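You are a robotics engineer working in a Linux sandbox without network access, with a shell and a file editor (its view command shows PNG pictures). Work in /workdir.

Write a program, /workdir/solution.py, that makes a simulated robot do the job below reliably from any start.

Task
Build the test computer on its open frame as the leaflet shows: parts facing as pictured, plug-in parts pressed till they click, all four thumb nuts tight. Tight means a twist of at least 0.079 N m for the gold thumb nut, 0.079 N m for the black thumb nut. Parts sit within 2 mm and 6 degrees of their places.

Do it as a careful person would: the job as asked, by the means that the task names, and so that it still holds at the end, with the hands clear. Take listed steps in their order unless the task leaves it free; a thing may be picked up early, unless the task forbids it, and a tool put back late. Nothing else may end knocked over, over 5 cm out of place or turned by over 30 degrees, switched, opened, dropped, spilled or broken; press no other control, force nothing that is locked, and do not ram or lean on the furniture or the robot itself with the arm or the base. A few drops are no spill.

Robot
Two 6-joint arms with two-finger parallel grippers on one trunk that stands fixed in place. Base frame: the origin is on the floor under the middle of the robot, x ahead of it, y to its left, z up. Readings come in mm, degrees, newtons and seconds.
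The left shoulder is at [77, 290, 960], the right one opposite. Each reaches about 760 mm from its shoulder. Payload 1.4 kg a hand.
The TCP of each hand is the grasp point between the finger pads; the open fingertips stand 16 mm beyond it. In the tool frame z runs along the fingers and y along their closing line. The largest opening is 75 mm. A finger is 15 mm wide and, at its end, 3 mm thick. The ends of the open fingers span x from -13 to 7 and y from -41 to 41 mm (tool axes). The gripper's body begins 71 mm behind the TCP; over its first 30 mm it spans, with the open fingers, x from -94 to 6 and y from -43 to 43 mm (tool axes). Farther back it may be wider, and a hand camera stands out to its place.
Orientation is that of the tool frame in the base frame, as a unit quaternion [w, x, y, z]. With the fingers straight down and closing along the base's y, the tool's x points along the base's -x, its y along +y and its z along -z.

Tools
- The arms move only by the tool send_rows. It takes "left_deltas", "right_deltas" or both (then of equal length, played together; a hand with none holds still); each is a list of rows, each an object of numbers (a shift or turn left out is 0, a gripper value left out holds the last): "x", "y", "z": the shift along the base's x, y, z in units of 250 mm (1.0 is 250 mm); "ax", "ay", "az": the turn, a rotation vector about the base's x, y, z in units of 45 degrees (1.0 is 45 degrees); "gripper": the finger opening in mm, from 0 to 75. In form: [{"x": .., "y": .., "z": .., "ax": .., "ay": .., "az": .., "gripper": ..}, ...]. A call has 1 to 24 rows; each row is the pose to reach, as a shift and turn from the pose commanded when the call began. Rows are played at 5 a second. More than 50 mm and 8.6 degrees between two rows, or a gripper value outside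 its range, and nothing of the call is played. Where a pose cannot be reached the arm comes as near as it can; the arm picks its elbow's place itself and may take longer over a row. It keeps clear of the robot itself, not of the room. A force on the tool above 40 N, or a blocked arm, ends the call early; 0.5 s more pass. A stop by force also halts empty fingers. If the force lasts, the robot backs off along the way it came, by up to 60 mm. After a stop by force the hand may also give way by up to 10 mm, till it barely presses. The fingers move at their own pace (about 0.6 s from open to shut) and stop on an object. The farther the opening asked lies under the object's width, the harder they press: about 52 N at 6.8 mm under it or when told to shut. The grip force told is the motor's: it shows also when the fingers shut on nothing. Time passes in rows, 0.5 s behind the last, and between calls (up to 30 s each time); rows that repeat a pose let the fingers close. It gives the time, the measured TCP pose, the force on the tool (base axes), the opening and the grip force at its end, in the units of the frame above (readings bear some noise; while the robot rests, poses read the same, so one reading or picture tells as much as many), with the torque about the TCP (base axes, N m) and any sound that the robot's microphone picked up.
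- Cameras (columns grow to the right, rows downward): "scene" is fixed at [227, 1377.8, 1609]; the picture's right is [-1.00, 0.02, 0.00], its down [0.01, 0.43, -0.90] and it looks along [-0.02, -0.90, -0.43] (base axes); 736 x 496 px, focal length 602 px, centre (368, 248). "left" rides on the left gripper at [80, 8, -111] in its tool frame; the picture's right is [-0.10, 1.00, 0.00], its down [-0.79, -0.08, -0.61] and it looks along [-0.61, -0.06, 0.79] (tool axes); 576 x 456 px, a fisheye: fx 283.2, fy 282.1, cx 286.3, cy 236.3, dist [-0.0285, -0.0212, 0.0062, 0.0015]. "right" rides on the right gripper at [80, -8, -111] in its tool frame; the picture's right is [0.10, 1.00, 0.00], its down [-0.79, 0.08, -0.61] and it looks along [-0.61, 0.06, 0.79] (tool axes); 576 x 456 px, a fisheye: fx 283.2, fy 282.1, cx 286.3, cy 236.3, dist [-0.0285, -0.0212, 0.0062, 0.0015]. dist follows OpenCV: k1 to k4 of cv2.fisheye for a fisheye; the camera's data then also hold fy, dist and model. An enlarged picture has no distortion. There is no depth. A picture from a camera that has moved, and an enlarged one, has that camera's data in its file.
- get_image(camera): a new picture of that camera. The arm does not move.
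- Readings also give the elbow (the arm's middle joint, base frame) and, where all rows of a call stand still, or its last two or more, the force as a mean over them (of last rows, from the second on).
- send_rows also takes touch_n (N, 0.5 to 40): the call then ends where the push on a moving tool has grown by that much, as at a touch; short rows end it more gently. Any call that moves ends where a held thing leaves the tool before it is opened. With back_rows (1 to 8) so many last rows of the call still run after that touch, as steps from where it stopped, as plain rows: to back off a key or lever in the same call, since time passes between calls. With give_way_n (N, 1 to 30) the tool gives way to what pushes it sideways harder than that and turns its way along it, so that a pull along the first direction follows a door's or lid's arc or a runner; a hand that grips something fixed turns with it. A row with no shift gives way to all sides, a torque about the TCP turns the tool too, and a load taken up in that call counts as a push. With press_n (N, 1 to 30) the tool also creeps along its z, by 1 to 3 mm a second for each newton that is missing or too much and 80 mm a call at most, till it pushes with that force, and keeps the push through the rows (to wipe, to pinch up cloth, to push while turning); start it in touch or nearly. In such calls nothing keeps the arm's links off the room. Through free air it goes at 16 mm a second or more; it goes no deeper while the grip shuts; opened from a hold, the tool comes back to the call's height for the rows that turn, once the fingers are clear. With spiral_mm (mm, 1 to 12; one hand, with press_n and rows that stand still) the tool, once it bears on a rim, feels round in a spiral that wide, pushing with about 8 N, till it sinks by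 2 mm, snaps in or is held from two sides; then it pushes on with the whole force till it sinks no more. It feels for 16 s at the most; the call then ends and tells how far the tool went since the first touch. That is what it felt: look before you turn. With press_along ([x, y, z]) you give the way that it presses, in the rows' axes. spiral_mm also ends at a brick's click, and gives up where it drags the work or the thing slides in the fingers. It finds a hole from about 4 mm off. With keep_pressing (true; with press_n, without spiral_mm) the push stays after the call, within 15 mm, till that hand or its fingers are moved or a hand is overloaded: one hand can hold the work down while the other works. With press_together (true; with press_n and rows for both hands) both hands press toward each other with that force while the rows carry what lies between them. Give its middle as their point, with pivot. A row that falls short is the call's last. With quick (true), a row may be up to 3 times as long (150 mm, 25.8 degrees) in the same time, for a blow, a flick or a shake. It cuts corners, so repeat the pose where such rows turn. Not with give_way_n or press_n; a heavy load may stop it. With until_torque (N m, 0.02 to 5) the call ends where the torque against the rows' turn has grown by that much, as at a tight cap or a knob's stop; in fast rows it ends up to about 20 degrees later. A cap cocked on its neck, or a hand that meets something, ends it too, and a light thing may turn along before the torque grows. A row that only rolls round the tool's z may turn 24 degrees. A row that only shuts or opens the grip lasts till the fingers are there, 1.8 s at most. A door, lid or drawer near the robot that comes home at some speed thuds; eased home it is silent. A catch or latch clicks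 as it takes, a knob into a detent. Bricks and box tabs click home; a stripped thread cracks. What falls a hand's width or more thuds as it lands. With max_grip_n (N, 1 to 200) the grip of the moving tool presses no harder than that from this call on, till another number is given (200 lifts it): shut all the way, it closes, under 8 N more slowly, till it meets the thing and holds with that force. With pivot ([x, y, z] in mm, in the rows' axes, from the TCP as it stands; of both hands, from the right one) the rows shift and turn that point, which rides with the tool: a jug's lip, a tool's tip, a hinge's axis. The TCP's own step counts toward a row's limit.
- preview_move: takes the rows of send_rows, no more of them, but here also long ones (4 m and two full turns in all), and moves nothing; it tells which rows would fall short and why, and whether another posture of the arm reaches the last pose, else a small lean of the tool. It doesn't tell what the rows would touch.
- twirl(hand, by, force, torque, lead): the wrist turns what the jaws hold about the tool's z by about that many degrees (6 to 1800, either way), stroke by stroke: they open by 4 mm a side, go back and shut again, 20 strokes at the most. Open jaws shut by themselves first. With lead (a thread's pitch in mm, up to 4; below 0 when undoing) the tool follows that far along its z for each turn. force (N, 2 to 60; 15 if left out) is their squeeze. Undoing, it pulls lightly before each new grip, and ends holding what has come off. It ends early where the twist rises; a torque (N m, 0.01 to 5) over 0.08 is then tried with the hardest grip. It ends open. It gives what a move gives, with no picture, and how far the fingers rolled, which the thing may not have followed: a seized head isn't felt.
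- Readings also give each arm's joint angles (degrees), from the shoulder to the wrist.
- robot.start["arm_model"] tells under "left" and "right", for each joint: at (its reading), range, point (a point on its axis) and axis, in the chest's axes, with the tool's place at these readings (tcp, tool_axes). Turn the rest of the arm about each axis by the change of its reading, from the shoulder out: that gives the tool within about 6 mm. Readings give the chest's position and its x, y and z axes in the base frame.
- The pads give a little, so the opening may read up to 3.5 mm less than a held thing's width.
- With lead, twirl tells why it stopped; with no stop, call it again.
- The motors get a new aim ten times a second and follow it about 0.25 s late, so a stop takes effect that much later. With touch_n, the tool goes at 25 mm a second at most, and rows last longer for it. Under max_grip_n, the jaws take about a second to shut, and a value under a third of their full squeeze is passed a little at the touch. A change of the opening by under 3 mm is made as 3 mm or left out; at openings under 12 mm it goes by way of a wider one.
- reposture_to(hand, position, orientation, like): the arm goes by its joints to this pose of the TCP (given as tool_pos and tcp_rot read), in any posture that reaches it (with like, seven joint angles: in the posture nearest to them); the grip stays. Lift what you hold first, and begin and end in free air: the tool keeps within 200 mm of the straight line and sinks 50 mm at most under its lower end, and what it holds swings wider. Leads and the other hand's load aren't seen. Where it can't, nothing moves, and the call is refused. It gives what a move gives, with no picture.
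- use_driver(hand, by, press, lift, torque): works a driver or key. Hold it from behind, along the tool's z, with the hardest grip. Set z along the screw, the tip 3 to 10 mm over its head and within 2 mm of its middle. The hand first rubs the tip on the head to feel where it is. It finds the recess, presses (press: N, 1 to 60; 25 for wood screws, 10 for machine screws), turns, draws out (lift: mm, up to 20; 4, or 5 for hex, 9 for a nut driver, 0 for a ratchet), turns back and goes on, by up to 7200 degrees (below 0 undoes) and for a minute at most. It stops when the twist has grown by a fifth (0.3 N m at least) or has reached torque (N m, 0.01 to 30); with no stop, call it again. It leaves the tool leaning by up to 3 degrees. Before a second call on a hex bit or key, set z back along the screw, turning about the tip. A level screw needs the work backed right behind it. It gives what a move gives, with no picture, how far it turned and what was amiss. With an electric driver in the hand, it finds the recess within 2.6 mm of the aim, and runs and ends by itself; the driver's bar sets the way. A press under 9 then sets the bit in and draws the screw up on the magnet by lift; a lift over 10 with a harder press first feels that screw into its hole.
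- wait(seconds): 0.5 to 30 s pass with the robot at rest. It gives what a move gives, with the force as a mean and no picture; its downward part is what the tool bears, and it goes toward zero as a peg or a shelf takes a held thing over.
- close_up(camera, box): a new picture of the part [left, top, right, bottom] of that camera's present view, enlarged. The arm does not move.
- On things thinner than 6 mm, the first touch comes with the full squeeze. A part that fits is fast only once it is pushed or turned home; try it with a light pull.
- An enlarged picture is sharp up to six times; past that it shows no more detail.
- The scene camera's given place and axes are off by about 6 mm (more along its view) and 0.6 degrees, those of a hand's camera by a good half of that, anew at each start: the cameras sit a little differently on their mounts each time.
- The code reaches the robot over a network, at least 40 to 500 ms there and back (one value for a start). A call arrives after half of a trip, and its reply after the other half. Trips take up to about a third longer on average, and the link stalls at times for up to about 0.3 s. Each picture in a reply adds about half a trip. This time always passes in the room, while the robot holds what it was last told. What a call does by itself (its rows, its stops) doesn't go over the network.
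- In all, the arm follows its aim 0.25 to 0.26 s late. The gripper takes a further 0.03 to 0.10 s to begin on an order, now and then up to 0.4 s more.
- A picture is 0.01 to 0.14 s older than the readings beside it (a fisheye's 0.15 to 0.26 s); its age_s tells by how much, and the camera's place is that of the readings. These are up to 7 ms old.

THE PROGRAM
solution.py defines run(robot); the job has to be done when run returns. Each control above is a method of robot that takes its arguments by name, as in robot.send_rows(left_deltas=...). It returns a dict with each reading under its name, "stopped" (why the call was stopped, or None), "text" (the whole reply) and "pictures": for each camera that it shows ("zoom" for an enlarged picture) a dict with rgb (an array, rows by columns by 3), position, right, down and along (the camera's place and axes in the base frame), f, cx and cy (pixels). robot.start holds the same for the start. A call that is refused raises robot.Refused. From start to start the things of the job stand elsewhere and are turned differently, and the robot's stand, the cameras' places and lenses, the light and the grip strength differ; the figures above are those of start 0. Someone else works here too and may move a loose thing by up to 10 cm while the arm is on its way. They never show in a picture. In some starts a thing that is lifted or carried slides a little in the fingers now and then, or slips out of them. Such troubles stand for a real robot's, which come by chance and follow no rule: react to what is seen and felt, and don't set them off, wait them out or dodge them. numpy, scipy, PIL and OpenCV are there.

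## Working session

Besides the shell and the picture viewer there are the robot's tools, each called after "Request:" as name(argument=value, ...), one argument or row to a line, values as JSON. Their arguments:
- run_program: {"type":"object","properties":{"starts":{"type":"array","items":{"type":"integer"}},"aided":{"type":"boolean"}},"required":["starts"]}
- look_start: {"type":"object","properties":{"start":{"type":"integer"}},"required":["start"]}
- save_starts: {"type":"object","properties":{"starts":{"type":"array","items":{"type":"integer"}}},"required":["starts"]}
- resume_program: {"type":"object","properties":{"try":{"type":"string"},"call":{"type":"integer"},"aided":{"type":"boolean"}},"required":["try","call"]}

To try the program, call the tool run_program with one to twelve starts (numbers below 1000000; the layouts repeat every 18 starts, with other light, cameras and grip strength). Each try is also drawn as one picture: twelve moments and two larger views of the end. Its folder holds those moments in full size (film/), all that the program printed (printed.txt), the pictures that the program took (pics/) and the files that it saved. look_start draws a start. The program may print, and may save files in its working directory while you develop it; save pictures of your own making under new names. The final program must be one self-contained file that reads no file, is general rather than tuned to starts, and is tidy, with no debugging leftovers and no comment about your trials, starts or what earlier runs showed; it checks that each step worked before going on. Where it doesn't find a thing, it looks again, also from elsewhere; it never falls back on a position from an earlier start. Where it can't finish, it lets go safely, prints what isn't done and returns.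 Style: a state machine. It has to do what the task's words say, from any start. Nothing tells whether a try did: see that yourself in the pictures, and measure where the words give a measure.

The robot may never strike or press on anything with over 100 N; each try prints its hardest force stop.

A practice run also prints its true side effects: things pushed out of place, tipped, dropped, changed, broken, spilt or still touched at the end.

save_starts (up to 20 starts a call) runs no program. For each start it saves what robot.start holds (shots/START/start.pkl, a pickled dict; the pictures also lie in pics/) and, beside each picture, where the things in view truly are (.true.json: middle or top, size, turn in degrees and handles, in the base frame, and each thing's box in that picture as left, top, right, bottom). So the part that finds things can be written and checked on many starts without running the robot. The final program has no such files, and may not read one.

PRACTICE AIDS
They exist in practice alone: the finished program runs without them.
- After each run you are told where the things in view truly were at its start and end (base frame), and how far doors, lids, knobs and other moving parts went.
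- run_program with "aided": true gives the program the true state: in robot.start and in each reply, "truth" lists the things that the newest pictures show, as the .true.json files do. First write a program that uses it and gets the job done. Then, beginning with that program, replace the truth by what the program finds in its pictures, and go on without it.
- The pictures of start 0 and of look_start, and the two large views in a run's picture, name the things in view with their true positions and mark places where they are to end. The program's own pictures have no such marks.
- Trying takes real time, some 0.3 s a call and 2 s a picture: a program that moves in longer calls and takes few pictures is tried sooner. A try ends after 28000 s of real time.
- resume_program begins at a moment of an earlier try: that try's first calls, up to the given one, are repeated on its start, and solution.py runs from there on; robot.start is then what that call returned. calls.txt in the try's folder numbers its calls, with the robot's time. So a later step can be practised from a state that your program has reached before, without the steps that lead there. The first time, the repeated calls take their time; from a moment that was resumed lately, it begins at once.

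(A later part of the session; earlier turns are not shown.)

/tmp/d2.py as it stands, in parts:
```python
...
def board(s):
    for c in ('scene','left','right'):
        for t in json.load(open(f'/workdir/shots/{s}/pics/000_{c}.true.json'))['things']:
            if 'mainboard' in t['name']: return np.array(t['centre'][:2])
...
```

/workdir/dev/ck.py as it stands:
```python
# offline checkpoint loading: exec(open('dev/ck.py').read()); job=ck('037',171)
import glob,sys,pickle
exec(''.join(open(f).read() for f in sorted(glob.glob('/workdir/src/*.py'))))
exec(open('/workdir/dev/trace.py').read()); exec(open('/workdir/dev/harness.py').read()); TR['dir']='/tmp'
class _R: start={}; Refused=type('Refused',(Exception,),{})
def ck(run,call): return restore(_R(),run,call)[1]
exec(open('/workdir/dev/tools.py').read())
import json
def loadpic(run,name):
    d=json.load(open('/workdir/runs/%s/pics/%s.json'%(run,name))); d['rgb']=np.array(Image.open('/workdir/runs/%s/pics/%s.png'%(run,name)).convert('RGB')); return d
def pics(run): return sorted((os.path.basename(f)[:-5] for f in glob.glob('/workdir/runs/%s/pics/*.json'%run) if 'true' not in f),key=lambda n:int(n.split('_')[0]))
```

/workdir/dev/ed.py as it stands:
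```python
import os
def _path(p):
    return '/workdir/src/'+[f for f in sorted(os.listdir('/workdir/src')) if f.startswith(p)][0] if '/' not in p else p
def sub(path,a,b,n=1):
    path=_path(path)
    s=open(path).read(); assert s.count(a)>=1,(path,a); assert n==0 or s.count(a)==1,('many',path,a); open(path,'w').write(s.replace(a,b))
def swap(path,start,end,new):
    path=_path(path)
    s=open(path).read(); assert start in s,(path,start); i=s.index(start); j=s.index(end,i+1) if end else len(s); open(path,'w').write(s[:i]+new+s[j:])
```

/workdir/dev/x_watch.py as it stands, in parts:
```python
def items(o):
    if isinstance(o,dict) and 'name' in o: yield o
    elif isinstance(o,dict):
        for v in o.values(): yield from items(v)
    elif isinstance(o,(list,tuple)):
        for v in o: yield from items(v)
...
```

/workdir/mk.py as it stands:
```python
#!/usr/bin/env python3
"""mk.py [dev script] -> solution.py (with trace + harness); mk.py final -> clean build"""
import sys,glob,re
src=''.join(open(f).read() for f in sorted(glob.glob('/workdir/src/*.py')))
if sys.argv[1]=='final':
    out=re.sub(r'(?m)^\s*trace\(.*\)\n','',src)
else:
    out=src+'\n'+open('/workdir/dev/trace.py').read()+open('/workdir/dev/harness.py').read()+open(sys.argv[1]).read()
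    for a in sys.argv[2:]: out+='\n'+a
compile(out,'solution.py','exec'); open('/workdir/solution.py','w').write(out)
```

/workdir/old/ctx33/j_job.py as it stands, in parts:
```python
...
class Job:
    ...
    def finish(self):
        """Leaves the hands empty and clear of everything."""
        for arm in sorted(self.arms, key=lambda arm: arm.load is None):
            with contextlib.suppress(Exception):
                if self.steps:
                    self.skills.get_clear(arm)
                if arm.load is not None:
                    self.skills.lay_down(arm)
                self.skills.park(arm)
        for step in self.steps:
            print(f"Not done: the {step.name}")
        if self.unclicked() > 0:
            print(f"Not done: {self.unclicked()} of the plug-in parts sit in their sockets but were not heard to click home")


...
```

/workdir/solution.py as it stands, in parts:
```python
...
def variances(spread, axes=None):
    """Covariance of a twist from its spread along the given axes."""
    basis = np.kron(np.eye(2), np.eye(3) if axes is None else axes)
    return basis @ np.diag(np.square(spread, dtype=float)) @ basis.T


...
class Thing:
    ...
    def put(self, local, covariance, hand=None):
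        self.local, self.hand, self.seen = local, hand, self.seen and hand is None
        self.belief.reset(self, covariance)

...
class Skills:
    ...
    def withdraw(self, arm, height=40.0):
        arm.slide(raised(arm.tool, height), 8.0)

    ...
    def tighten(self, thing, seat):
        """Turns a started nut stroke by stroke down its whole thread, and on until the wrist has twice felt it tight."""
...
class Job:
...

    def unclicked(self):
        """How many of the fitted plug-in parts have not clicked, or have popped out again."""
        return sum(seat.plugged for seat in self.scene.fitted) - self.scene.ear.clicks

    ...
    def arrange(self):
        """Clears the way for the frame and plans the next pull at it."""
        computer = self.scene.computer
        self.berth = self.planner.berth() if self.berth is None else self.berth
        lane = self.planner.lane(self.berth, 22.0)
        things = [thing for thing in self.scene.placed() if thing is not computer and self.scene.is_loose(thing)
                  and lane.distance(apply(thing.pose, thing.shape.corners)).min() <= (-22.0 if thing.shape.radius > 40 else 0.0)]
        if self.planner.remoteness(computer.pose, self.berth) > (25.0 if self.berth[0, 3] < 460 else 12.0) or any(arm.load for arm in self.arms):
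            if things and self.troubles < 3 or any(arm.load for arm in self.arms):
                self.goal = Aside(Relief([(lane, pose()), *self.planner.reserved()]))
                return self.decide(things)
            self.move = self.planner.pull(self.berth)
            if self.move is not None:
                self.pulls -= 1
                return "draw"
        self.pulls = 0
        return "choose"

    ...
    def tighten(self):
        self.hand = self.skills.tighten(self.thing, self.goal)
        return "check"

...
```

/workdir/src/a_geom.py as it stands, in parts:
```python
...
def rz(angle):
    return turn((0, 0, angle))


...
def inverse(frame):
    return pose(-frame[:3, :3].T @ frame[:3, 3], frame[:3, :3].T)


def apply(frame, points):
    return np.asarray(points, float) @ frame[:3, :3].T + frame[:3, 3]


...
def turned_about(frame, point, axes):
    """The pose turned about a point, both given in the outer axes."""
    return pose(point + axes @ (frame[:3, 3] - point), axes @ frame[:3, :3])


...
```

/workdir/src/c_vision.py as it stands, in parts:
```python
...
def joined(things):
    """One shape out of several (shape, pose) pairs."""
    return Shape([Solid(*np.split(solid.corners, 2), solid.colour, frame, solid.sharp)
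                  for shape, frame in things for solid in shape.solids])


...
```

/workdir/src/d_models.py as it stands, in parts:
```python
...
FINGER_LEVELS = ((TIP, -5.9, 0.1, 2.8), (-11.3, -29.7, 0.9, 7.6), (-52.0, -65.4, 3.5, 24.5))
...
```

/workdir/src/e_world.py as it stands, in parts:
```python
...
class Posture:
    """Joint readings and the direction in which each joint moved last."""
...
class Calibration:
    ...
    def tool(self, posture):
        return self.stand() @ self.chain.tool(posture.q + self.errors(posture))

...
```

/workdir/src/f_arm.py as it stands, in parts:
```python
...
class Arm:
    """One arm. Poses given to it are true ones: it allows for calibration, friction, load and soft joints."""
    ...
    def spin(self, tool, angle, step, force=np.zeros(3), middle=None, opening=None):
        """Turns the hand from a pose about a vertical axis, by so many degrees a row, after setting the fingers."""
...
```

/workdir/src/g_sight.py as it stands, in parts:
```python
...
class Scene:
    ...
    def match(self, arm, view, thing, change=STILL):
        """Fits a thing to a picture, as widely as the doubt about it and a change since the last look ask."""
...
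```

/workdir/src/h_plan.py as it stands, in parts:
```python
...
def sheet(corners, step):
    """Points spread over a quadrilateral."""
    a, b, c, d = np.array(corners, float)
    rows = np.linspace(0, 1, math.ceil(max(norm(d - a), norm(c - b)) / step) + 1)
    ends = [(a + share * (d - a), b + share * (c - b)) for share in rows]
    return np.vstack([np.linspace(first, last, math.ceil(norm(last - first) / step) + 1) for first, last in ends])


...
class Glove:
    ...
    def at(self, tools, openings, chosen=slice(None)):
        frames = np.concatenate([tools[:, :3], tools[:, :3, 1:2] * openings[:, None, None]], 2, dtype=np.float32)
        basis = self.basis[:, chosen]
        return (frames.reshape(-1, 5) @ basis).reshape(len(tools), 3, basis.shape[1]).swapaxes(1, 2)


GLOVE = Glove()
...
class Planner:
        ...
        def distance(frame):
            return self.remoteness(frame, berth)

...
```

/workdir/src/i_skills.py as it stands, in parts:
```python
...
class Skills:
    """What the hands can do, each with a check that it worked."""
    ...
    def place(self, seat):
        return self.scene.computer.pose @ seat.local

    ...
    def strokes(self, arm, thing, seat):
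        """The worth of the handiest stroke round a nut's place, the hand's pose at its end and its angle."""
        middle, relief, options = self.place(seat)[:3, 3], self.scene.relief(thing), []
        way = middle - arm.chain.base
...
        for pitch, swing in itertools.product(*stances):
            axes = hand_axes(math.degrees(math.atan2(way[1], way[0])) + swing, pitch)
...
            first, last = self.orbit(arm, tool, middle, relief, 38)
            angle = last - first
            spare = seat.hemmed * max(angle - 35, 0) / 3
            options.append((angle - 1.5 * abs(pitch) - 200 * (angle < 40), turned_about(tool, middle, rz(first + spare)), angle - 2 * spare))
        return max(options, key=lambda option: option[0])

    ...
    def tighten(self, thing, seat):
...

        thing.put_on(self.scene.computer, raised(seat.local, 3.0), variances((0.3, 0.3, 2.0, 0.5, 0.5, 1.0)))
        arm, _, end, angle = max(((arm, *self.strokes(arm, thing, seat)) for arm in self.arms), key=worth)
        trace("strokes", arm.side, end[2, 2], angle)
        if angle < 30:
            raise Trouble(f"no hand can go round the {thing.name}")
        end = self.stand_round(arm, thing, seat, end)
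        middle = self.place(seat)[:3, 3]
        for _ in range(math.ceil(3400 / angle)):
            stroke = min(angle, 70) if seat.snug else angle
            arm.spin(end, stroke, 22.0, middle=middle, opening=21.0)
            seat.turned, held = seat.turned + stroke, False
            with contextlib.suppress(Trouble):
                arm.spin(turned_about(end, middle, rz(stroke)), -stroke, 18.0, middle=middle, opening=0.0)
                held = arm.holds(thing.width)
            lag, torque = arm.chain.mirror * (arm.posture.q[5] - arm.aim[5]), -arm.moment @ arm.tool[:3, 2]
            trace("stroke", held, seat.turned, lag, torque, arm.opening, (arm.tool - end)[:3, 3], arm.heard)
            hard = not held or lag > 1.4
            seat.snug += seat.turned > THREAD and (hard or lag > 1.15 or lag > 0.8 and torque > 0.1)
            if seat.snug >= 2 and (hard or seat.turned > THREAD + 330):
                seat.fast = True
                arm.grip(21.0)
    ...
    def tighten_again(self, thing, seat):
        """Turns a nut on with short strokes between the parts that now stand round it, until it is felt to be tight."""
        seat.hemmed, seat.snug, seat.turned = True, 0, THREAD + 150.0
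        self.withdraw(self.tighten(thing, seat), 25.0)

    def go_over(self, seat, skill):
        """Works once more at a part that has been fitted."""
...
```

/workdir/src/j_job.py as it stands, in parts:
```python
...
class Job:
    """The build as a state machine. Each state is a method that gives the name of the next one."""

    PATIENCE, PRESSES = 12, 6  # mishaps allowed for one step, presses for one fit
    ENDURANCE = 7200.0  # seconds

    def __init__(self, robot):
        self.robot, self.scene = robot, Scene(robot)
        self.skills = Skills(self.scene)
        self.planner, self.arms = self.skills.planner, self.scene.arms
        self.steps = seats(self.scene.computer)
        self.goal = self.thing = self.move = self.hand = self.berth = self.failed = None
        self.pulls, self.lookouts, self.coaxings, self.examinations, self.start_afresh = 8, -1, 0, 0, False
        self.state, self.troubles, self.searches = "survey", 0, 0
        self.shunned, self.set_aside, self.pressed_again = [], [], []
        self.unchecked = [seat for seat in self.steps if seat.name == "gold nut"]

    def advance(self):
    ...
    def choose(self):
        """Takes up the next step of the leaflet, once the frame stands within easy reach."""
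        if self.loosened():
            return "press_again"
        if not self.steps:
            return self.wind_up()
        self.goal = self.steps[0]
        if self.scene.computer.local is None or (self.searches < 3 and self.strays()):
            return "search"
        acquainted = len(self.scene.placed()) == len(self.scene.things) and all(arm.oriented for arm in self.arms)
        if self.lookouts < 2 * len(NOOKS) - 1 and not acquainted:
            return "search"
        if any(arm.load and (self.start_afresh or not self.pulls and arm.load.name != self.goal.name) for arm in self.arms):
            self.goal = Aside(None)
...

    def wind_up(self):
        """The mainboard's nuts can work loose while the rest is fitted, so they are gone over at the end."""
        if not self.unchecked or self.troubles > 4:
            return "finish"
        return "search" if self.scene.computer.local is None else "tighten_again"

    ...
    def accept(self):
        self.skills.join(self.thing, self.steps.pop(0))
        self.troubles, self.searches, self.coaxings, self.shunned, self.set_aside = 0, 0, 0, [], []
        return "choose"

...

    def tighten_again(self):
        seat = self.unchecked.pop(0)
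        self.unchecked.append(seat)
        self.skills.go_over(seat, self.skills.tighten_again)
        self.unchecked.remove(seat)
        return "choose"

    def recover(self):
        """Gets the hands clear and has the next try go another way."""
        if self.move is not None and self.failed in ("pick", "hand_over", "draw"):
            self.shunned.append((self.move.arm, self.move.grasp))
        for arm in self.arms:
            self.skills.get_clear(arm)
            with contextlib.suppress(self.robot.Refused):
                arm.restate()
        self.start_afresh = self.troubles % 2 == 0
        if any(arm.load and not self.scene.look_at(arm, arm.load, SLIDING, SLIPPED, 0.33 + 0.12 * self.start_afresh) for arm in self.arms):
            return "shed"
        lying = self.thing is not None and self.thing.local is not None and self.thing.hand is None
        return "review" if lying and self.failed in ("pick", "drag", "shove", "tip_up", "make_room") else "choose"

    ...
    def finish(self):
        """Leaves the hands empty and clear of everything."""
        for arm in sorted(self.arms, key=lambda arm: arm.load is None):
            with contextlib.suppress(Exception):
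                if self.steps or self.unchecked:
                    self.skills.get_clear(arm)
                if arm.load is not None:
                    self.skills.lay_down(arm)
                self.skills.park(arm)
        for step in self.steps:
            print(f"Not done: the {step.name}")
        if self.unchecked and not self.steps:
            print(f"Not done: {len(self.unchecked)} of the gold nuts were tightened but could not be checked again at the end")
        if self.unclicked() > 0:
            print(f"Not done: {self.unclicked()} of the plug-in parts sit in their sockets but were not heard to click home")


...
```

```bash
cd /workdir && cat > /tmp/e.py <<'EOF'
exec(open('/workdir/dev/ed.py').read())
sub('i_skills','''        for _ in range(math.ceil(3400 / angle)):
''','''        most, pace = (400, 0.5) if seat.hemmed else (3400, 1.0)
        for _ in range(math.ceil(most / angle)):
''')
sub('i_skills','arm.spin(end, stroke, 22.0, middle','arm.spin(end, stroke, 22.0 * pace, middle')
sub('i_skills','-stroke, 18.0, middle','-stroke, 18.0 * pace, middle')
sub('j_job','''        self.unchecked = [seat for seat in self.steps if seat.name == "gold nut"]
''','''        self.rechecks = [seat for seat in self.steps if seat.name == "gold nut"] * self.RECHECKS
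''')
sub('j_job','''    PATIENCE, PRESSES = 12, 6  # mishaps allowed for one step, presses for one fit
''','''    PATIENCE, PRESSES, RECHECKS = 12, 6, 2  # mishaps allowed for one step, presses for one fit, tries at a last check
''')
sub('j_job','if not self.unchecked or self.troubles > 4:','if not self.rechecks or self.searches > 6:')
swap('j_job','    def tighten_again(self):','    def recover(self):','''    def tighten_again(self):
        seat = self.rechecks.pop(0)
        self.skills.go_over(seat, self.skills.tighten_again)
        self.rechecks = [other for other in self.rechecks if other is not seat]
        return "choose"

''')
sub('j_job','if self.steps or self.unchecked:','if self.steps:')
sub('j_job','''        if self.unchecked and not self.steps:
            print(f"Not done: {len(self.unchecked)} of the gold nuts were tightened but could not be checked again at the end")
''','''        for seat in self.scene.fitted:
            if seat.screwed and not seat.fast:
                print(f"Not done: the last check of a {seat.name}, which was tight when it was fitted")
''')
EOF
python3 /tmp/e.py; sed -n '/    def tighten_again/,/    def recover/p' src/j_job.py; sed -n '/    def forget/,/    def /p' src/e_world.py; sed -n '/    def relief/,/    def /p;/    def placed/,/    def /p' src/g_sight.py; sed -n '/    def lifted/,/    def way/p;/    def passes/,/    def /p' src/h_plan.py
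cat > /tmp/t4.py <<'EOF'
import sys,time
exec(open('/workdir/dev/ck.py').read())
np.set_printoptions(precision=1,suppress=True,linewidth=170)
for run in sys.argv[1:]:
  run='068_start'+run
  m=[x for x in (re.match(r'== checkpoint (\d+) (accept) card',l) for l in open('/workdir/runs/%s/printed.txt'%run)) if x][-1]
  job=ck(run,int(m[1])); S=job.skills
  for s in list(job.scene.fitted)+job.steps: s.hemmed=False
  job.rechecks=[s for s in job.scene.fitted if s.name=='gold nut']*2
  log=[]
  def play(self,aims,opening=None,**o):
    if opening is not None: self.opening=12.7 if opening==0 else opening
    for a in aims:
      self.aim=a; log.append((self,self.calibration.tool(Posture(a,np.zeros(6))),max(self.opening,13.)))
    self.posture.q=self.aim+(0,0,0,0,0,self.chain.mirror*(1.3 if opening==0 else 0))
  def grip(self,o): self.opening=o
  Arm.play=play; Arm.grip=grip; Arm.restate=lambda s:None; Skills.sight_in=lambda *a:True
  job.state='choose'; t=time.time()
  while job.state:
    st=job.state; n=len(log); job.advance()
    if len(log)>n:
      C=inverse(job.scene.computer.pose); parts=[(th.name,joined([(th.shape,se.local)])) for se,th in job.scene.fitted.items() if th.name in('memory','card','fan','cooler','drive','power module')]
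      P=np.vstack([GLOVE.at((C@T)[None],np.array([float(o)]))[0] for a,T,o in log[n:]]); P=P[(P[:,2]<150)&(np.abs(P[:,:2])<130).all(1)]
      print(run[-3:],st,len(log)-n,'rows',[(nm,round(float(sh.distance(P).min()),1)) for nm,sh in parts if len(P) and sh.distance(P).min()<12],round(time.time()-t))
EOF
export OMP_NUM_THREADS=1; (timeout 60 python3 /tmp/t4.py 143 145 153 156 > /tmp/a1.txt 2>&1 & timeout 60 python3 /tmp/t4.py 151 159 155 157 > /tmp/a2.txt 2>&1; wait); cat /tmp/a1.txt /tmp/a2.txt | cut -c1-200
```

```text
    def tighten_again(self):
        seat = self.rechecks.pop(0)
        self.skills.go_over(seat, self.skills.tighten_again)
        self.rechecks = [other for other in self.rechecks if other is not seat]
        return "choose"

    def recover(self):
    def forget(self):
        self.last, self.local, self.hand, self.seen = self.pose, None, None, False

    def correct(self, change):
    def placed(self):
        return [thing for thing in self.things if thing.local is not None]

    def homes(self, thing):
    def relief(self, *without, extra=()):
        things = [(thing.shape, thing.pose) for thing in self.placed() if thing.hand is None and thing not in without]
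        return Relief([*things, *extra], self.bare)

    def scenery(self, *without):
    def lifted(self, arm, q, height, aside):
        """Joint positions on the way up to a height, as far as the joints allow, and out from beside the other hand."""
        tool = arm.calibration.tool(Posture(q, np.zeros(6)))
        near = gap(tool, self.arms[arm is self.arms[0]].tool)[0] < 220
        shift = np.array([0.0, near * aside * arm.chain.mirror, max(height - tool[2, 3], 0.0)])
        return [q] if norm(shift) < 2 else [q, *arm.line(tool, shifted(tool, shift))]

    def passes(self, arm, first, last, relief):
    def passes(self, arm, first, last, relief):
        """Whether the hand and its load get from one posture to another with room to spare."""
        """Whether the hand and its load get from one posture to another with room to spare."""
        count = math.ceil(np.abs(last - first).max() / 1.5) + 1
        count = math.ceil(np.abs(last - first).max() / 1.5) + 1
        path = np.linspace(first, last, count + 1)
        path = np.linspace(first, last, count + 1)
        tools = np.array([arm.calibration.tool(Posture(q, np.zeros(6))) for q in path])
        tools = np.array([arm.calibration.tool(Posture(q, np.zeros(6))) for q in path])
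        points = GLOVE.at(tools, np.full(len(tools), arm.opening))
        points = GLOVE.at(tools, np.full(len(tools), arm.opening))
        if arm.load is not None:
        if arm.load is not None:
            points = np.concatenate([points, placed(tools @ arm.load.local, arm.load.kind.skin)], axis=1)
            points = np.concatenate([points, placed(tools @ arm.load.local, arm.load.kind.skin)], axis=1)
        if not (relief.clear(points, np.full(points.shape[1], 5)) & relief.under(arm.chain.motors(tools, path))).all():
        if not (relief.clear(points, np.full(points.shape[1], 5)) & relief.under(arm.chain.motors(tools, path))).all():
            return False
            return False
        other = self.arms[arm is self.arms[0]]
        other = self.arms[arm is self.arms[0]]
        obstacles = [(hand_shape(75.0), other.tool)] + ([(other.load.shape, other.load.pose)] if other.load else [])
        obstacles = [(hand_shape(75.0), other.tool)] + ([(other.load.shape, other.load.pose)] if other.load else [])
        for shape, frame in obstacles:
        for shape, frame in obstacles:
            local = apply(inverse(frame), points[:, ::2].reshape(-1, 3))
            local = apply(inverse(frame), points[:, ::2].reshape(-1, 3))
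            local = local[np.linalg.norm(local - shape.middle, axis=1) < shape.radius + 12]
            local = local[np.linalg.norm(local - shape.middle, axis=1) < shape.radius + 12]
            if len(local) and shape.distance(local).min() < 6.0:
            if len(local) and shape.distance(local).min() < 6.0:
                return False
                return False
        return True
        return True


    def way(self, arm, q):
    def way(self, arm, q):
strokes left -0.71 43.33
stroke True 2243.33 1.3 -0.01 12.7 [-0.2 -1.  -1.2] 
stroke True 2286.67 1.3 -0.01 12.7 [-0.2 -1.  -1.2] 
stroke True 2330.0 1.3 -0.01 12.7 [-0.2 -1.  -1.2] 
stroke True 2373.33 1.3 -0.01 12.7 [-0.2 -1.  -1.2] 
stroke True 2416.67 1.3 -0.01 12.7 [-0.2 -1.  -1.2] 
143 tighten_again 143 rows [('memory', 10.8), ('memory', 1.5), ('card', -0.5)] 2
strokes left -1.0 46.67
stroke True 2246.67 1.3 -0.0 12.7 [ 0.5 -2.5  6.9] 
stroke True 2293.33 1.3 -0.0 12.7 [ 0.5 -2.5  6.9] 
stroke True 2340.0 1.3 -0.0 12.7 [ 0.5 -2.5  6.9] 
stroke True 2386.67 1.3 -0.0 12.7 [ 0.5 -2.5  6.9] 
143 tighten_again 137 rows [('memory', 9.9), ('memory', 3.6), ('cooler', 7.7), ('fan', 7.4), ('card', 8.7)] 4
143 finish 28 rows [] 4
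strokes left -0.71 43.33
stroke True 2243.33 1.3 -0.02 12.7 [ 0.6 -1.2  0.5] 
stroke True 2286.67 1.3 -0.02 12.7 [ 0.6 -1.2  0.5] 
stroke True 2330.0 1.3 -0.02 12.7 [ 0.6 -1.2  0.5] 
stroke True 2373.33 1.3 -0.02 12.7 [ 0.6 -1.2  0.5] 
stroke True 2416.67 1.3 -0.02 12.7 [ 0.6 -1.2  0.5] 
145 tighten_again 138 rows [('memory', 10.5), ('memory', 1.9), ('card', -0.6)] 2
strokes left -1.0 46.67
stroke True 2246.67 1.3 0.01 12.7 [ 1.8 -0.8  5.1] 
stroke True 2293.33 1.3 0.01 12.7 [ 1.8 -0.8  5.1] 
stroke True 2340.0 1.3 0.01 12.7 [ 1.8 -0.8  5.1] 
stroke True 2386.67 1.3 0.01 12.7 [ 1.8 -0.8  5.1] 
145 tighten_again 131 rows [('memory', 10.1), ('memory', 4.4), ('cooler', 8.3), ('fan', 8.1), ('card', 10.9)] 3
145 finish 27 rows [] 4
strokes left -1.0 -20.0
Trouble in 'tighten_again': no hand can go round the gold nut
153 recover 12 rows [('cooler', 6.8), ('fan', 5.6)] 1
strokes left -0.71 53.33
stroke True 2253.33 1.3 -0.05 12.7 [-0.  -0.6 -0.2] 
stroke True 2306.67 1.3 -0.05 12.7 [-0.  -0.6 -0.2] 
stroke True 2360.0 1.3 -0.05 12.7 [-0.  -0.6 -0.2] 
stroke True 2413.33 1.3 -0.05 12.7 [-0.  -0.6 -0.2] 
153 tighten_again 138 rows [('memory', 0.8)] 2
strokes left -1.0 -20.0
Trouble in 'tighten_again': no hand can go round the gold nut
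153 recover 11 rows [] 3
Not done: the last check of a gold nut, which was tight when it was fitted
153 finish 18 rows [] 3
strokes left -0.71 36.67
stroke True 2236.67 1.3 -0.02 12.7 [ 1.4 -1.1  0.5] 
stroke True 2273.33 1.3 -0.02 12.7 [ 1.4 -1.1  0.5] 
stroke True 2310.0 1.3 -0.02 12.7 [ 1.4 -1.1  0.5] 
stroke True 2346.67 1.3 -0.02 12.7 [ 1.4 -1.1  0.5] 
stroke True 2383.33 1.3 -0.02 12.7 [ 1.4 -1.1  0.5] 
156 tighten_again 140 rows [('memory', 7.9), ('memory', 1.1), ('card', -0.7)] 2
strokes left -1.0 50.0
stroke True 2250.0 1.3 -0.02 12.7 [ 1.5 -1.6  6. ] 
stroke True 2300.0 1.3 -0.02 12.7 [ 1.5 -1.6  6. ] 
stroke True 2350.0 1.3 -0.02 12.7 [ 1.5 -1.6  6. ] 
stroke True 2400.0 1.3 -0.02 12.7 [ 1.5 -1.6  6. ] 
156 tighten_again 134 rows [('memory', 9.9), ('memory', 5.2), ('cooler', 8.5), ('fan', 8.4), ('card', 11.6)] 4
156 finish 28 rows [] 5
strokes left -0.71 43.33
stroke True 2243.33 1.3 -0.02 12.7 [ 1.8 -0.7  0.7] 
stroke True 2286.67 1.3 -0.02 12.7 [ 1.8 -0.7  0.7] 
stroke True 2330.0 1.3 -0.02 12.7 [ 1.8 -0.7  0.7] 
stroke True 2373.33 1.3 -0.02 12.7 [ 1.8 -0.7  0.7] 
stroke True 2416.67 1.3 -0.02 12.7 [ 1.8 -0.7  0.7] 
151 tighten_again 137 rows [('memory', 11.6), ('memory', 0.3), ('card', -0.3)] 2
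strokes left -1.0 43.33
stroke True 2243.33 1.3 -0.02 12.7 [ 2.4 -0.1  5.5] 
stroke True 2286.67 1.3 -0.02 12.7 [ 2.4 -0.1  5.5] 
stroke True 2330.0 1.3 -0.02 12.7 [ 2.4 -0.1  5.5] 
stroke True 2373.33 1.3 -0.02 12.7 [ 2.4 -0.1  5.5] 
stroke True 2416.67 1.3 -0.02 12.7 [ 2.4 -0.1  5.5] 
151 tighten_again 140 rows [('memory', 9.5), ('memory', 4.6), ('cooler', 10.3), ('fan', 8.1)] 4
151 finish 27 rows [] 5
strokes right -1.0 20.0
Trouble in 'tighten_again': no hand can go round the gold nut
159 recover 10 rows [] 1
strokes left -1.0 53.33
stroke True 2253.33 1.3 0.01 12.7 [ 1.1 -1.7  5.9] 
stroke True 2306.67 1.3 0.01 12.7 [ 1.1 -1.7  5.9] 
stroke True 2360.0 1.3 0.01 12.7 [ 1.1 -1.7  5.9] 
stroke True 2413.33 1.3 0.01 12.7 [ 1.1 -1.7  5.9] 
159 tighten_again 127 rows [('memory', 9.1), ('memory', 4.9), ('cooler', 6.5), ('fan', 7.2)] 3
strokes right -1.0 20.0
Trouble in 'tighten_again': no hand can go round the gold nut
159 recover 11 rows [] 4
Not done: the last check of a gold nut, which was tight when it was fitted
159 finish 26 rows [] 5
strokes left -0.71 43.33
stroke True 2243.33 1.3 -0.03 12.7 [-0.2 -1.3 -1.4] 
stroke True 2286.67 1.3 -0.03 12.7 [-0.2 -1.3 -1.4] 
stroke True 2330.0 1.3 -0.03 12.7 [-0.2 -1.3 -1.4] 
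stroke True 2373.33 1.3 -0.03 12.7 [-0.2 -1.3 -1.4] 
stroke True 2416.67 1.3 -0.03 12.7 [-0.2 -1.3 -1.4] 
155 tighten_again 142 rows [('memory', 10.0), ('memory', 1.8), ('card', -0.4)] 2
strokes left -1.0 50.0
stroke True 2250.0 1.3 0.01 12.7 [ 0.1 -3.1  6.8] 
stroke True 2300.0 1.3 0.01 12.7 [ 0.1 -3.1  6.8] 
stroke True 2350.0 1.3 0.01 12.7 [ 0.1 -3.1  6.8] 
stroke True 2400.0 1.3 0.01 12.7 [ 0.1 -3.1  6.8] 
155 tighten_again 142 rows [('memory', 10.3), ('memory', 4.0), ('cooler', 8.4), ('fan', 8.2), ('card', 9.6)] 3
155 finish 28 rows [] 4
strokes left -0.71 40.0
stroke True 2240.0 1.3 -0.01 12.7 [-0.9 -1.  -0.6] 
stroke True 2280.0 1.3 -0.01 12.7 [-0.9 -1.  -0.6] 
stroke True 2320.0 1.3 -0.01 12.7 [-0.9 -1.  -0.6] 
stroke True 2360.0 1.3 -0.01 12.7 [-0.9 -1.  -0.6] 
stroke True 2400.0 1.3 -0.01 12.7 [-0.9 -1.  -0.6] 
157 tighten_again 143 rows [('memory', 11.9), ('memory', 0.9), ('card', 1.3)] 1
strokes left -1.0 50.0
stroke True 2250.0 1.3 -0.0 12.7 [ 1.5 -1.3  6.2] 
stroke True 2300.0 1.3 -0.0 12.7 [ 1.5 -1.3  6.2] 
stroke True 2350.0 1.3 -0.0 12.7 [ 1.5 -1.3  6.2] 
stroke True 2400.0 1.3 -0.0 12.7 [ 1.5 -1.3  6.2] 
157 tighten_again 135 rows [('memory', 11.2), ('memory', 3.1), ('cooler', 8.3), ('fan', 8.1), ('card', 8.7)] 3
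157 finish 27 rows [] 3
```

```bash
cd /workdir && cat > /tmp/e.py <<'EOF'
exec(open('/workdir/dev/ed.py').read())
sub('i_skills','spare = seat.hemmed * max(angle - 35, 0) / 3','spare = seat.hemmed * 0.4 * max(angle - 30, 0)')
sub('i_skills','''        self.withdraw(self.tighten(thing, seat), 25.0)
''','''        computer = self.scene.computer
        try:
            self.withdraw(self.tighten(thing, seat), 25.0)
        finally:
            if computer.local is None:  # not made out from so low a view, but the hands must still keep clear of it
                computer.put(computer.last, variances((2.0, 2.0, 0.2, 0.1, 0.1, 1.0)))
''')
swap('j_job','    def wind_up(self):','    def unclicked(self):','')
sub('j_job','return self.wind_up()','return "tighten_again" if self.rechecks and self.scene.computer.local is not None else "finish"')
sub('j_job','''    def tighten_again(self):
''','''    def tighten_again(self):
        """Makes sure that a nut of the mainboard is still tight, now that everything has been pressed into the board."""
''')
EOF
python3 /tmp/e.py; sed -i 's/^  job.state=.choose.; t=time.time()/  if run.endswith("145"):\n    def lost(S,*a):\n      S.scene.computer.forget(); raise Trouble("lost")\n    Skills.sight_in=lost\n&/' /tmp/t4.py
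export OMP_NUM_THREADS=1; (timeout 60 python3 /tmp/t4.py 143 145 156 > /tmp/a1.txt 2>&1 & timeout 60 python3 /tmp/t4.py 151 153 157 > /tmp/a2.txt 2>&1; wait); cat /tmp/a1.txt /tmp/a2.txt | grep -v "^stroke " | cut -c1-200; ./mk.py final; python3 /tmp/lint.py; python3 -c "import ast;ast.parse(open('solution.py').read())"; md5sum solution.py; diff old/ctx32f/final.txt solution.py; mkdir -p old/ctx33f; cp src/*.py old/ctx33f/; cp solution.py old/ctx33f/final.txt; for d in runs/069*; do tail -1 $d/calls.txt; done | tr '\n' ';'
```

```text
strokes left -0.71 36.0
143 tighten_again 154 rows [('memory', 11.7), ('memory', 2.0), ('card', -0.3)] 2
strokes left -1.0 38.0
143 tighten_again 147 rows [('memory', 9.9), ('memory', 4.2), ('cooler', 7.6), ('fan', 7.4), ('card', 8.4)] 4
143 finish 28 rows [] 5
strokes left -0.71 36.0
Trouble in 'tighten_again': lost
145 tighten_again 18 rows [('memory', 10.0), ('card', 6.5)] 2
145 recover 12 rows [('card', 2.7)] 2
strokes left -1.0 38.0
Trouble in 'tighten_again': lost
145 tighten_again 21 rows [] 3
145 recover 10 rows [] 3
strokes left -0.71 36.0
Trouble in 'tighten_again': lost
145 tighten_again 21 rows [('memory', 10.0), ('card', 6.5)] 4
145 recover 12 rows [('card', 2.7)] 5
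strokes left -1.0 38.0
Trouble in 'tighten_again': lost
145 tighten_again 21 rows [] 6
145 recover 10 rows [] 6
Not done: the last check of a gold nut, which was tight when it was fitted
Not done: the last check of a gold nut, which was tight when it was fitted
145 finish 27 rows [] 6
strokes left -0.71 32.0
156 tighten_again 146 rows [('memory', 8.4), ('memory', 2.0), ('card', -0.8)] 2
strokes left -1.0 40.0
156 tighten_again 143 rows [('memory', 9.8), ('memory', 5.9), ('cooler', 8.5), ('fan', 8.4), ('card', 11.2)] 4
156 finish 27 rows [] 4
strokes left -0.71 36.0
151 tighten_again 149 rows [('memory', 1.0), ('card', -0.4)] 2
strokes left -1.0 36.0
151 tighten_again 154 rows [('memory', 9.8), ('memory', 4.9), ('cooler', 10.3), ('fan', 8.1)] 4
151 finish 26 rows [] 4
strokes left -1.0 -20.0
Trouble in 'tighten_again': no hand can go round the gold nut
153 recover 12 rows [('cooler', 6.8), ('fan', 5.6)] 1
strokes left -0.71 42.0
153 tighten_again 146 rows [('memory', 2.3)] 3
strokes left -1.0 -20.0
Trouble in 'tighten_again': no hand can go round the gold nut
153 recover 11 rows [] 4
Not done: the last check of a gold nut, which was tight when it was fitted
153 finish 17 rows [] 5
strokes left -0.71 34.0
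157 tighten_again 154 rows [('memory', 1.6), ('card', 1.6)] 2
strokes left -1.0 40.0
157 tighten_again 144 rows [('memory', 11.2), ('memory', 3.6), ('cooler', 8.3), ('fan', 8.1), ('card', 9.1)] 4
157 finish 27 rows [] 5
unused def run 3972
attrs never read set()
undefined set()
3975 145
738ec2078dbbc663fc198488f453ecc2  solution.py
2883a2884
>         self.hemmed = False
3547c3548,3549
<         for pitch, swing in itertools.product((0, 10, 20, 30, 40), (0, 45, -45)):
---
>         stances = ((0, -10, -20, 20, 30, 40, 45), range(-160, 180, 20)) if seat.hemmed else ((0, 10, 20, 30, 40), (0, 45, -45))
>         for pitch, swing in itertools.product(*stances):
3549c3551
<             tool = pose(middle + UP * (seat.early + 3.0 + 0.4 * (pitch > 0)) - axes @ (0.1 * pitch, 0.0, TIP - 3.0), axes)
---
>             tool = pose(middle + UP * (seat.early + 3.0 + 0.4 * (pitch != 0)) - axes @ (0.1 * pitch, 0.0, TIP - 3.0), axes)
3551c3553,3555
<             options.append((last - first - 1.5 * pitch - 200 * (last - first < 40), turned_about(tool, middle, rz(first)), last - first))
---
>             angle = last - first
>             spare = seat.hemmed * 0.4 * max(angle - 30, 0)
>             options.append((angle - 1.5 * abs(pitch) - 200 * (angle < 40), turned_about(tool, middle, rz(first + spare)), angle - 2 * spare))
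3575c3579,3580
<         for _ in range(math.ceil(3400 / angle)):
---
>         most, pace = (400, 0.5) if seat.hemmed else (3400, 1.0)
>         for _ in range(math.ceil(most / angle)):
3577c3582
<             arm.spin(end, stroke, 22.0, middle=middle, opening=21.0)
---
>             arm.spin(end, stroke, 22.0 * pace, middle=middle, opening=21.0)
3580c3585
<                 arm.spin(turned_about(end, middle, rz(stroke)), -stroke, 18.0, middle=middle, opening=0.0)
---
>                 arm.spin(turned_about(end, middle, rz(stroke)), -stroke, 18.0 * pace, middle=middle, opening=0.0)
3602a3608,3609
>             if seat.hemmed:
>                 arm.grip(21.0)
3604c3611
<             if not self.sight_in(arm, thing, seat):
---
>             if not (self.sight_in(arm, thing, seat) or seat.hemmed):
3636,3637c3643,3654
<     def press_again(self, seat):
<         """Presses a part that has been fitted once more."""
---
>     def tighten_again(self, thing, seat):
>         """Turns a nut on with short strokes between the parts that now stand round it, until it is felt to be tight."""
>         seat.hemmed, seat.snug, seat.turned = True, 0, THREAD + 150.0
>         computer = self.scene.computer
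>         try:
>             self.withdraw(self.tighten(thing, seat), 25.0)
>         finally:
>             if computer.local is None:  # not made out from so low a view, but the hands must still keep clear of it
>                 computer.put(computer.last, variances((2.0, 2.0, 0.2, 0.1, 0.1, 1.0)))
> 
>     def go_over(self, seat, skill):
>         """Works once more at a part that has been fitted."""
3643c3660
<             self.press(thing, seat)
---
>             skill(thing, seat)
3653c3670
<     PATIENCE, PRESSES = 12, 6  # mishaps allowed for one step, presses for one fit
---
>     PATIENCE, PRESSES, RECHECKS = 12, 6, 2  # mishaps allowed for one step, presses for one fit, tries at a last check
3664a3682
>         self.rechecks = [seat for seat in self.steps if seat.name == "gold nut"] * self.RECHECKS
3688c3706
<             return "finish"
---
>             return "tighten_again" if self.rechecks and self.scene.computer.local is not None else "finish"
3901c3919
<         self.skills.press_again(seat)
---
>         self.skills.go_over(seat, self.skills.press)
3905a3924,3930
>     def tighten_again(self):
>         """Makes sure that a nut of the mainboard is still tight, now that everything has been pressed into the board."""
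>         seat = self.rechecks.pop(0)
>         self.skills.go_over(seat, self.skills.tighten_again)
>         self.rechecks = [other for other in self.rechecks if other is not seat]
>         return "choose"
> 
3939a3965,3967
>         for seat in self.scene.fitted:
>             if seat.screwed and not seat.fast:
>                 print(f"Not done: the last check of a {seat.name}, which was tight when it was fitted")
1057 2503.9 s send_rows;1015 2298.3 s send_rows;863 2132.6 s send_rows;1237 2856.0 s send_rows;1008 2412.4 s send_rows;820 1861.0 s send_rows;904 2269.8 s send_rows;894 2158.4 s send_rows;1233 2883.9 s send_rows;1198 2823.7 s send_rows;879 2147.8 s send_rows;1165 3199.3 s send_rows;
```

```bash
cd /workdir && cat > /tmp/t5.py <<'EOF'
import sys,time
exec(open('/workdir/dev/ck.py').read())
np.set_printoptions(precision=1,suppress=True,linewidth=200)
D=[];SD=[]
for side in (1,-1):
  for first,second in zip(FINGER_LEVELS,FINGER_LEVELS[1:]):
    for face in (2,3):
      p=sheet([(x,side*ring[face],ring[0]) for ring,xs in ((first,(first[1],6.6)),(second,(6.6,second[1]))) for x in xs],1.5); D.append(p+(0,side*10.5,0))
D=np.vstack(D)
run='068_start'+sys.argv[1]
m=[x for x in (re.match(r'== checkpoint (\d+) (accept) card',l) for l in open('/workdir/runs/%s/printed.txt'%run)) if x][-1]
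job=ck(run,int(m[1])); S=job.skills; job.accept()
parts={}
for se,th in job.scene.fitted.items():
  if th.name in('memory','card'): parts[th.name]=joined([(th.shape,se.local)])
C=job.scene.computer.pose
for seat in [s for s in job.scene.fitted if s.name=='gold nut']:
  seat.hemmed=True
  def skill(thing,seat):
    for arm in job.arms:
      w,end,a=S.strokes(arm,thing,seat)
      if a<30: continue
      mid=S.place(seat)[:3,3]; L=inverse(C)@end
      print(seat.local[1,3].round(),arm.side,'stroke',a,'z',L[:3,2],'xdir',round(math.degrees(math.atan2(L[1,0],L[0,0]))))
      for nm,sh in parts.items():
        o=[]
        for ang in range(-10,int(a)+16,5):
          P=apply(inverse(C)@turned_about(end,mid,rz(ang)),D); d=sh.distance(P); o.append(d.min())
          if ang==15: w=(P[d.argmin()],D[d.argmin()])
        print('   ',nm,np.array(o),*w)
  S.go_over(seat,skill)
EOF
export OMP_NUM_THREADS=1; (timeout 40 python3 /tmp/t5.py 143 > /tmp/a1.txt 2>&1 & timeout 40 python3 /tmp/t5.py 151 > /tmp/a2.txt 2>&1; wait); cat /tmp/a1.txt /tmp/a2.txt
```

```text
Traceback (most recent call last):
  File "/tmp/t5.py", line 12, in <module>
    job=ck(run,int(m[1])); S=job.skills; job.accept()
                                         ~~~~~~~~~~^^
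  File "<string>", line 3920, in accept
IndexError: pop from empty list
Traceback (most recent call last):
  File "/tmp/t5.py", line 12, in <module>
    job=ck(run,int(m[1])); S=job.skills; job.accept()
                                         ~~~~~~~~~~^^
  File "<string>", line 3920, in accept
IndexError: pop from empty list
```

```bash
cd /workdir && sed -i 's/; job.accept()//' /tmp/t5.py; export OMP_NUM_THREADS=1; (timeout 40 python3 /tmp/t5.py 143 > /tmp/a1.txt 2>&1 & timeout 40 python3 /tmp/t5.py 151 > /tmp/a2.txt 2>&1; wait); cat /tmp/a1.txt /tmp/a2.txt
```

```text
98.0 left stroke 36.0 z [ 0.5 -0.5 -0.7] xdir 134
    memory [ 9.7 10.9 12.2 11.3 10.2  9.   7.8  6.6  5.5  4.4  3.3  2.4  1.3] [-75.4  84.1  39.4] [ -5.9 -10.6  16. ]
    card [ 4.2  4.9  5.5  6.1  6.6  7.8  9.   9.5 10.1 10.8 11.6 12.5 11.7] [-63.1 104.6  39.4] [-5.9 13.3 16. ]
-58.0 left stroke 38.0 z [ 0. -0. -1.] xdir 40
    memory [11.2 12.3 13.4 14.3 13.2 12.2 11.1 10.   8.9  7.8  6.8  5.8  4.9] [-65.6 -58.7  30.8] [ 6.6 10.6 16. ]
    card [119.4 120.5 121.9 123.6 125.4 127.5 129.8 132.2 134.8 137.5 140.4 143.3 145.4] [-103.3  -32.3   98.5] [  6.6 -35.  -52. ]
-58.0 right stroke 42.0 z [ 0.6  0.3 -0.7] xdir -152
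    memory [ 5.8  6.9  8.1  9.3 10.6 11.8 11.7 10.4  9.2  8.2  7.   5.9  4.7  3.7] [-78.2 -43.7  39.3] [-5.9 10.6 16. ]
    card [118.5 119.2 120.2 121.5 123.  124.7 126.6 128.7 131.1 133.5 136.2 138.9 141.  142. ] [-99.6 -29.5 129.3] [-65.4  35.  -52. ]
98.0 left stroke 36.0 z [ 0.5 -0.5 -0.7] xdir 133
    memory [ 9.4 10.6 11.8 11.6 10.3  9.2  8.   6.8  5.7  4.6  3.5  2.5  1.5] [-75.6  84.   39.4] [ -5.9 -10.6  16. ]
    card [ 4.   4.6  5.2  5.9  6.5  7.5  8.8  9.3  9.9 10.6 11.4 12.2 11.9] [-63.  104.3  39.4] [-5.9 13.3 16. ]
-58.0 left stroke 36.0 z [ 0. -0. -1.] xdir 48
    memory [12.9 14.  13.7 12.6 11.5 10.4  9.4  8.3  7.3  6.2  5.3  4.1  2.6] [-65.6 -56.9  30.7] [ 6.6 10.6 16. ]
    card [121.4 123.  124.8 126.7 128.9 131.3 133.8 136.5 139.3 142.2 145.2 143.7 140.8] [-106.4  -36.1   98.6] [  6.6 -35.  -52. ]
-58.0 right stroke 40.0 z [ 0.6  0.3 -0.8] xdir -156
    memory [ 4.7  5.9  7.1  8.3  9.6 10.8 12.1 11.3 10.1  8.9  7.7  6.4  5.2  4.1] [-77.2 -43.8  38.2] [-5.9 10.6 16. ]
    card [116.4 116.3 116.4 116.9 117.6 118.6 119.9 121.4 123.2 125.1 127.3 129.7 132.3 135. ] [-91.3 -23.4 128.4] [-65.4  35.  -52. ]
```

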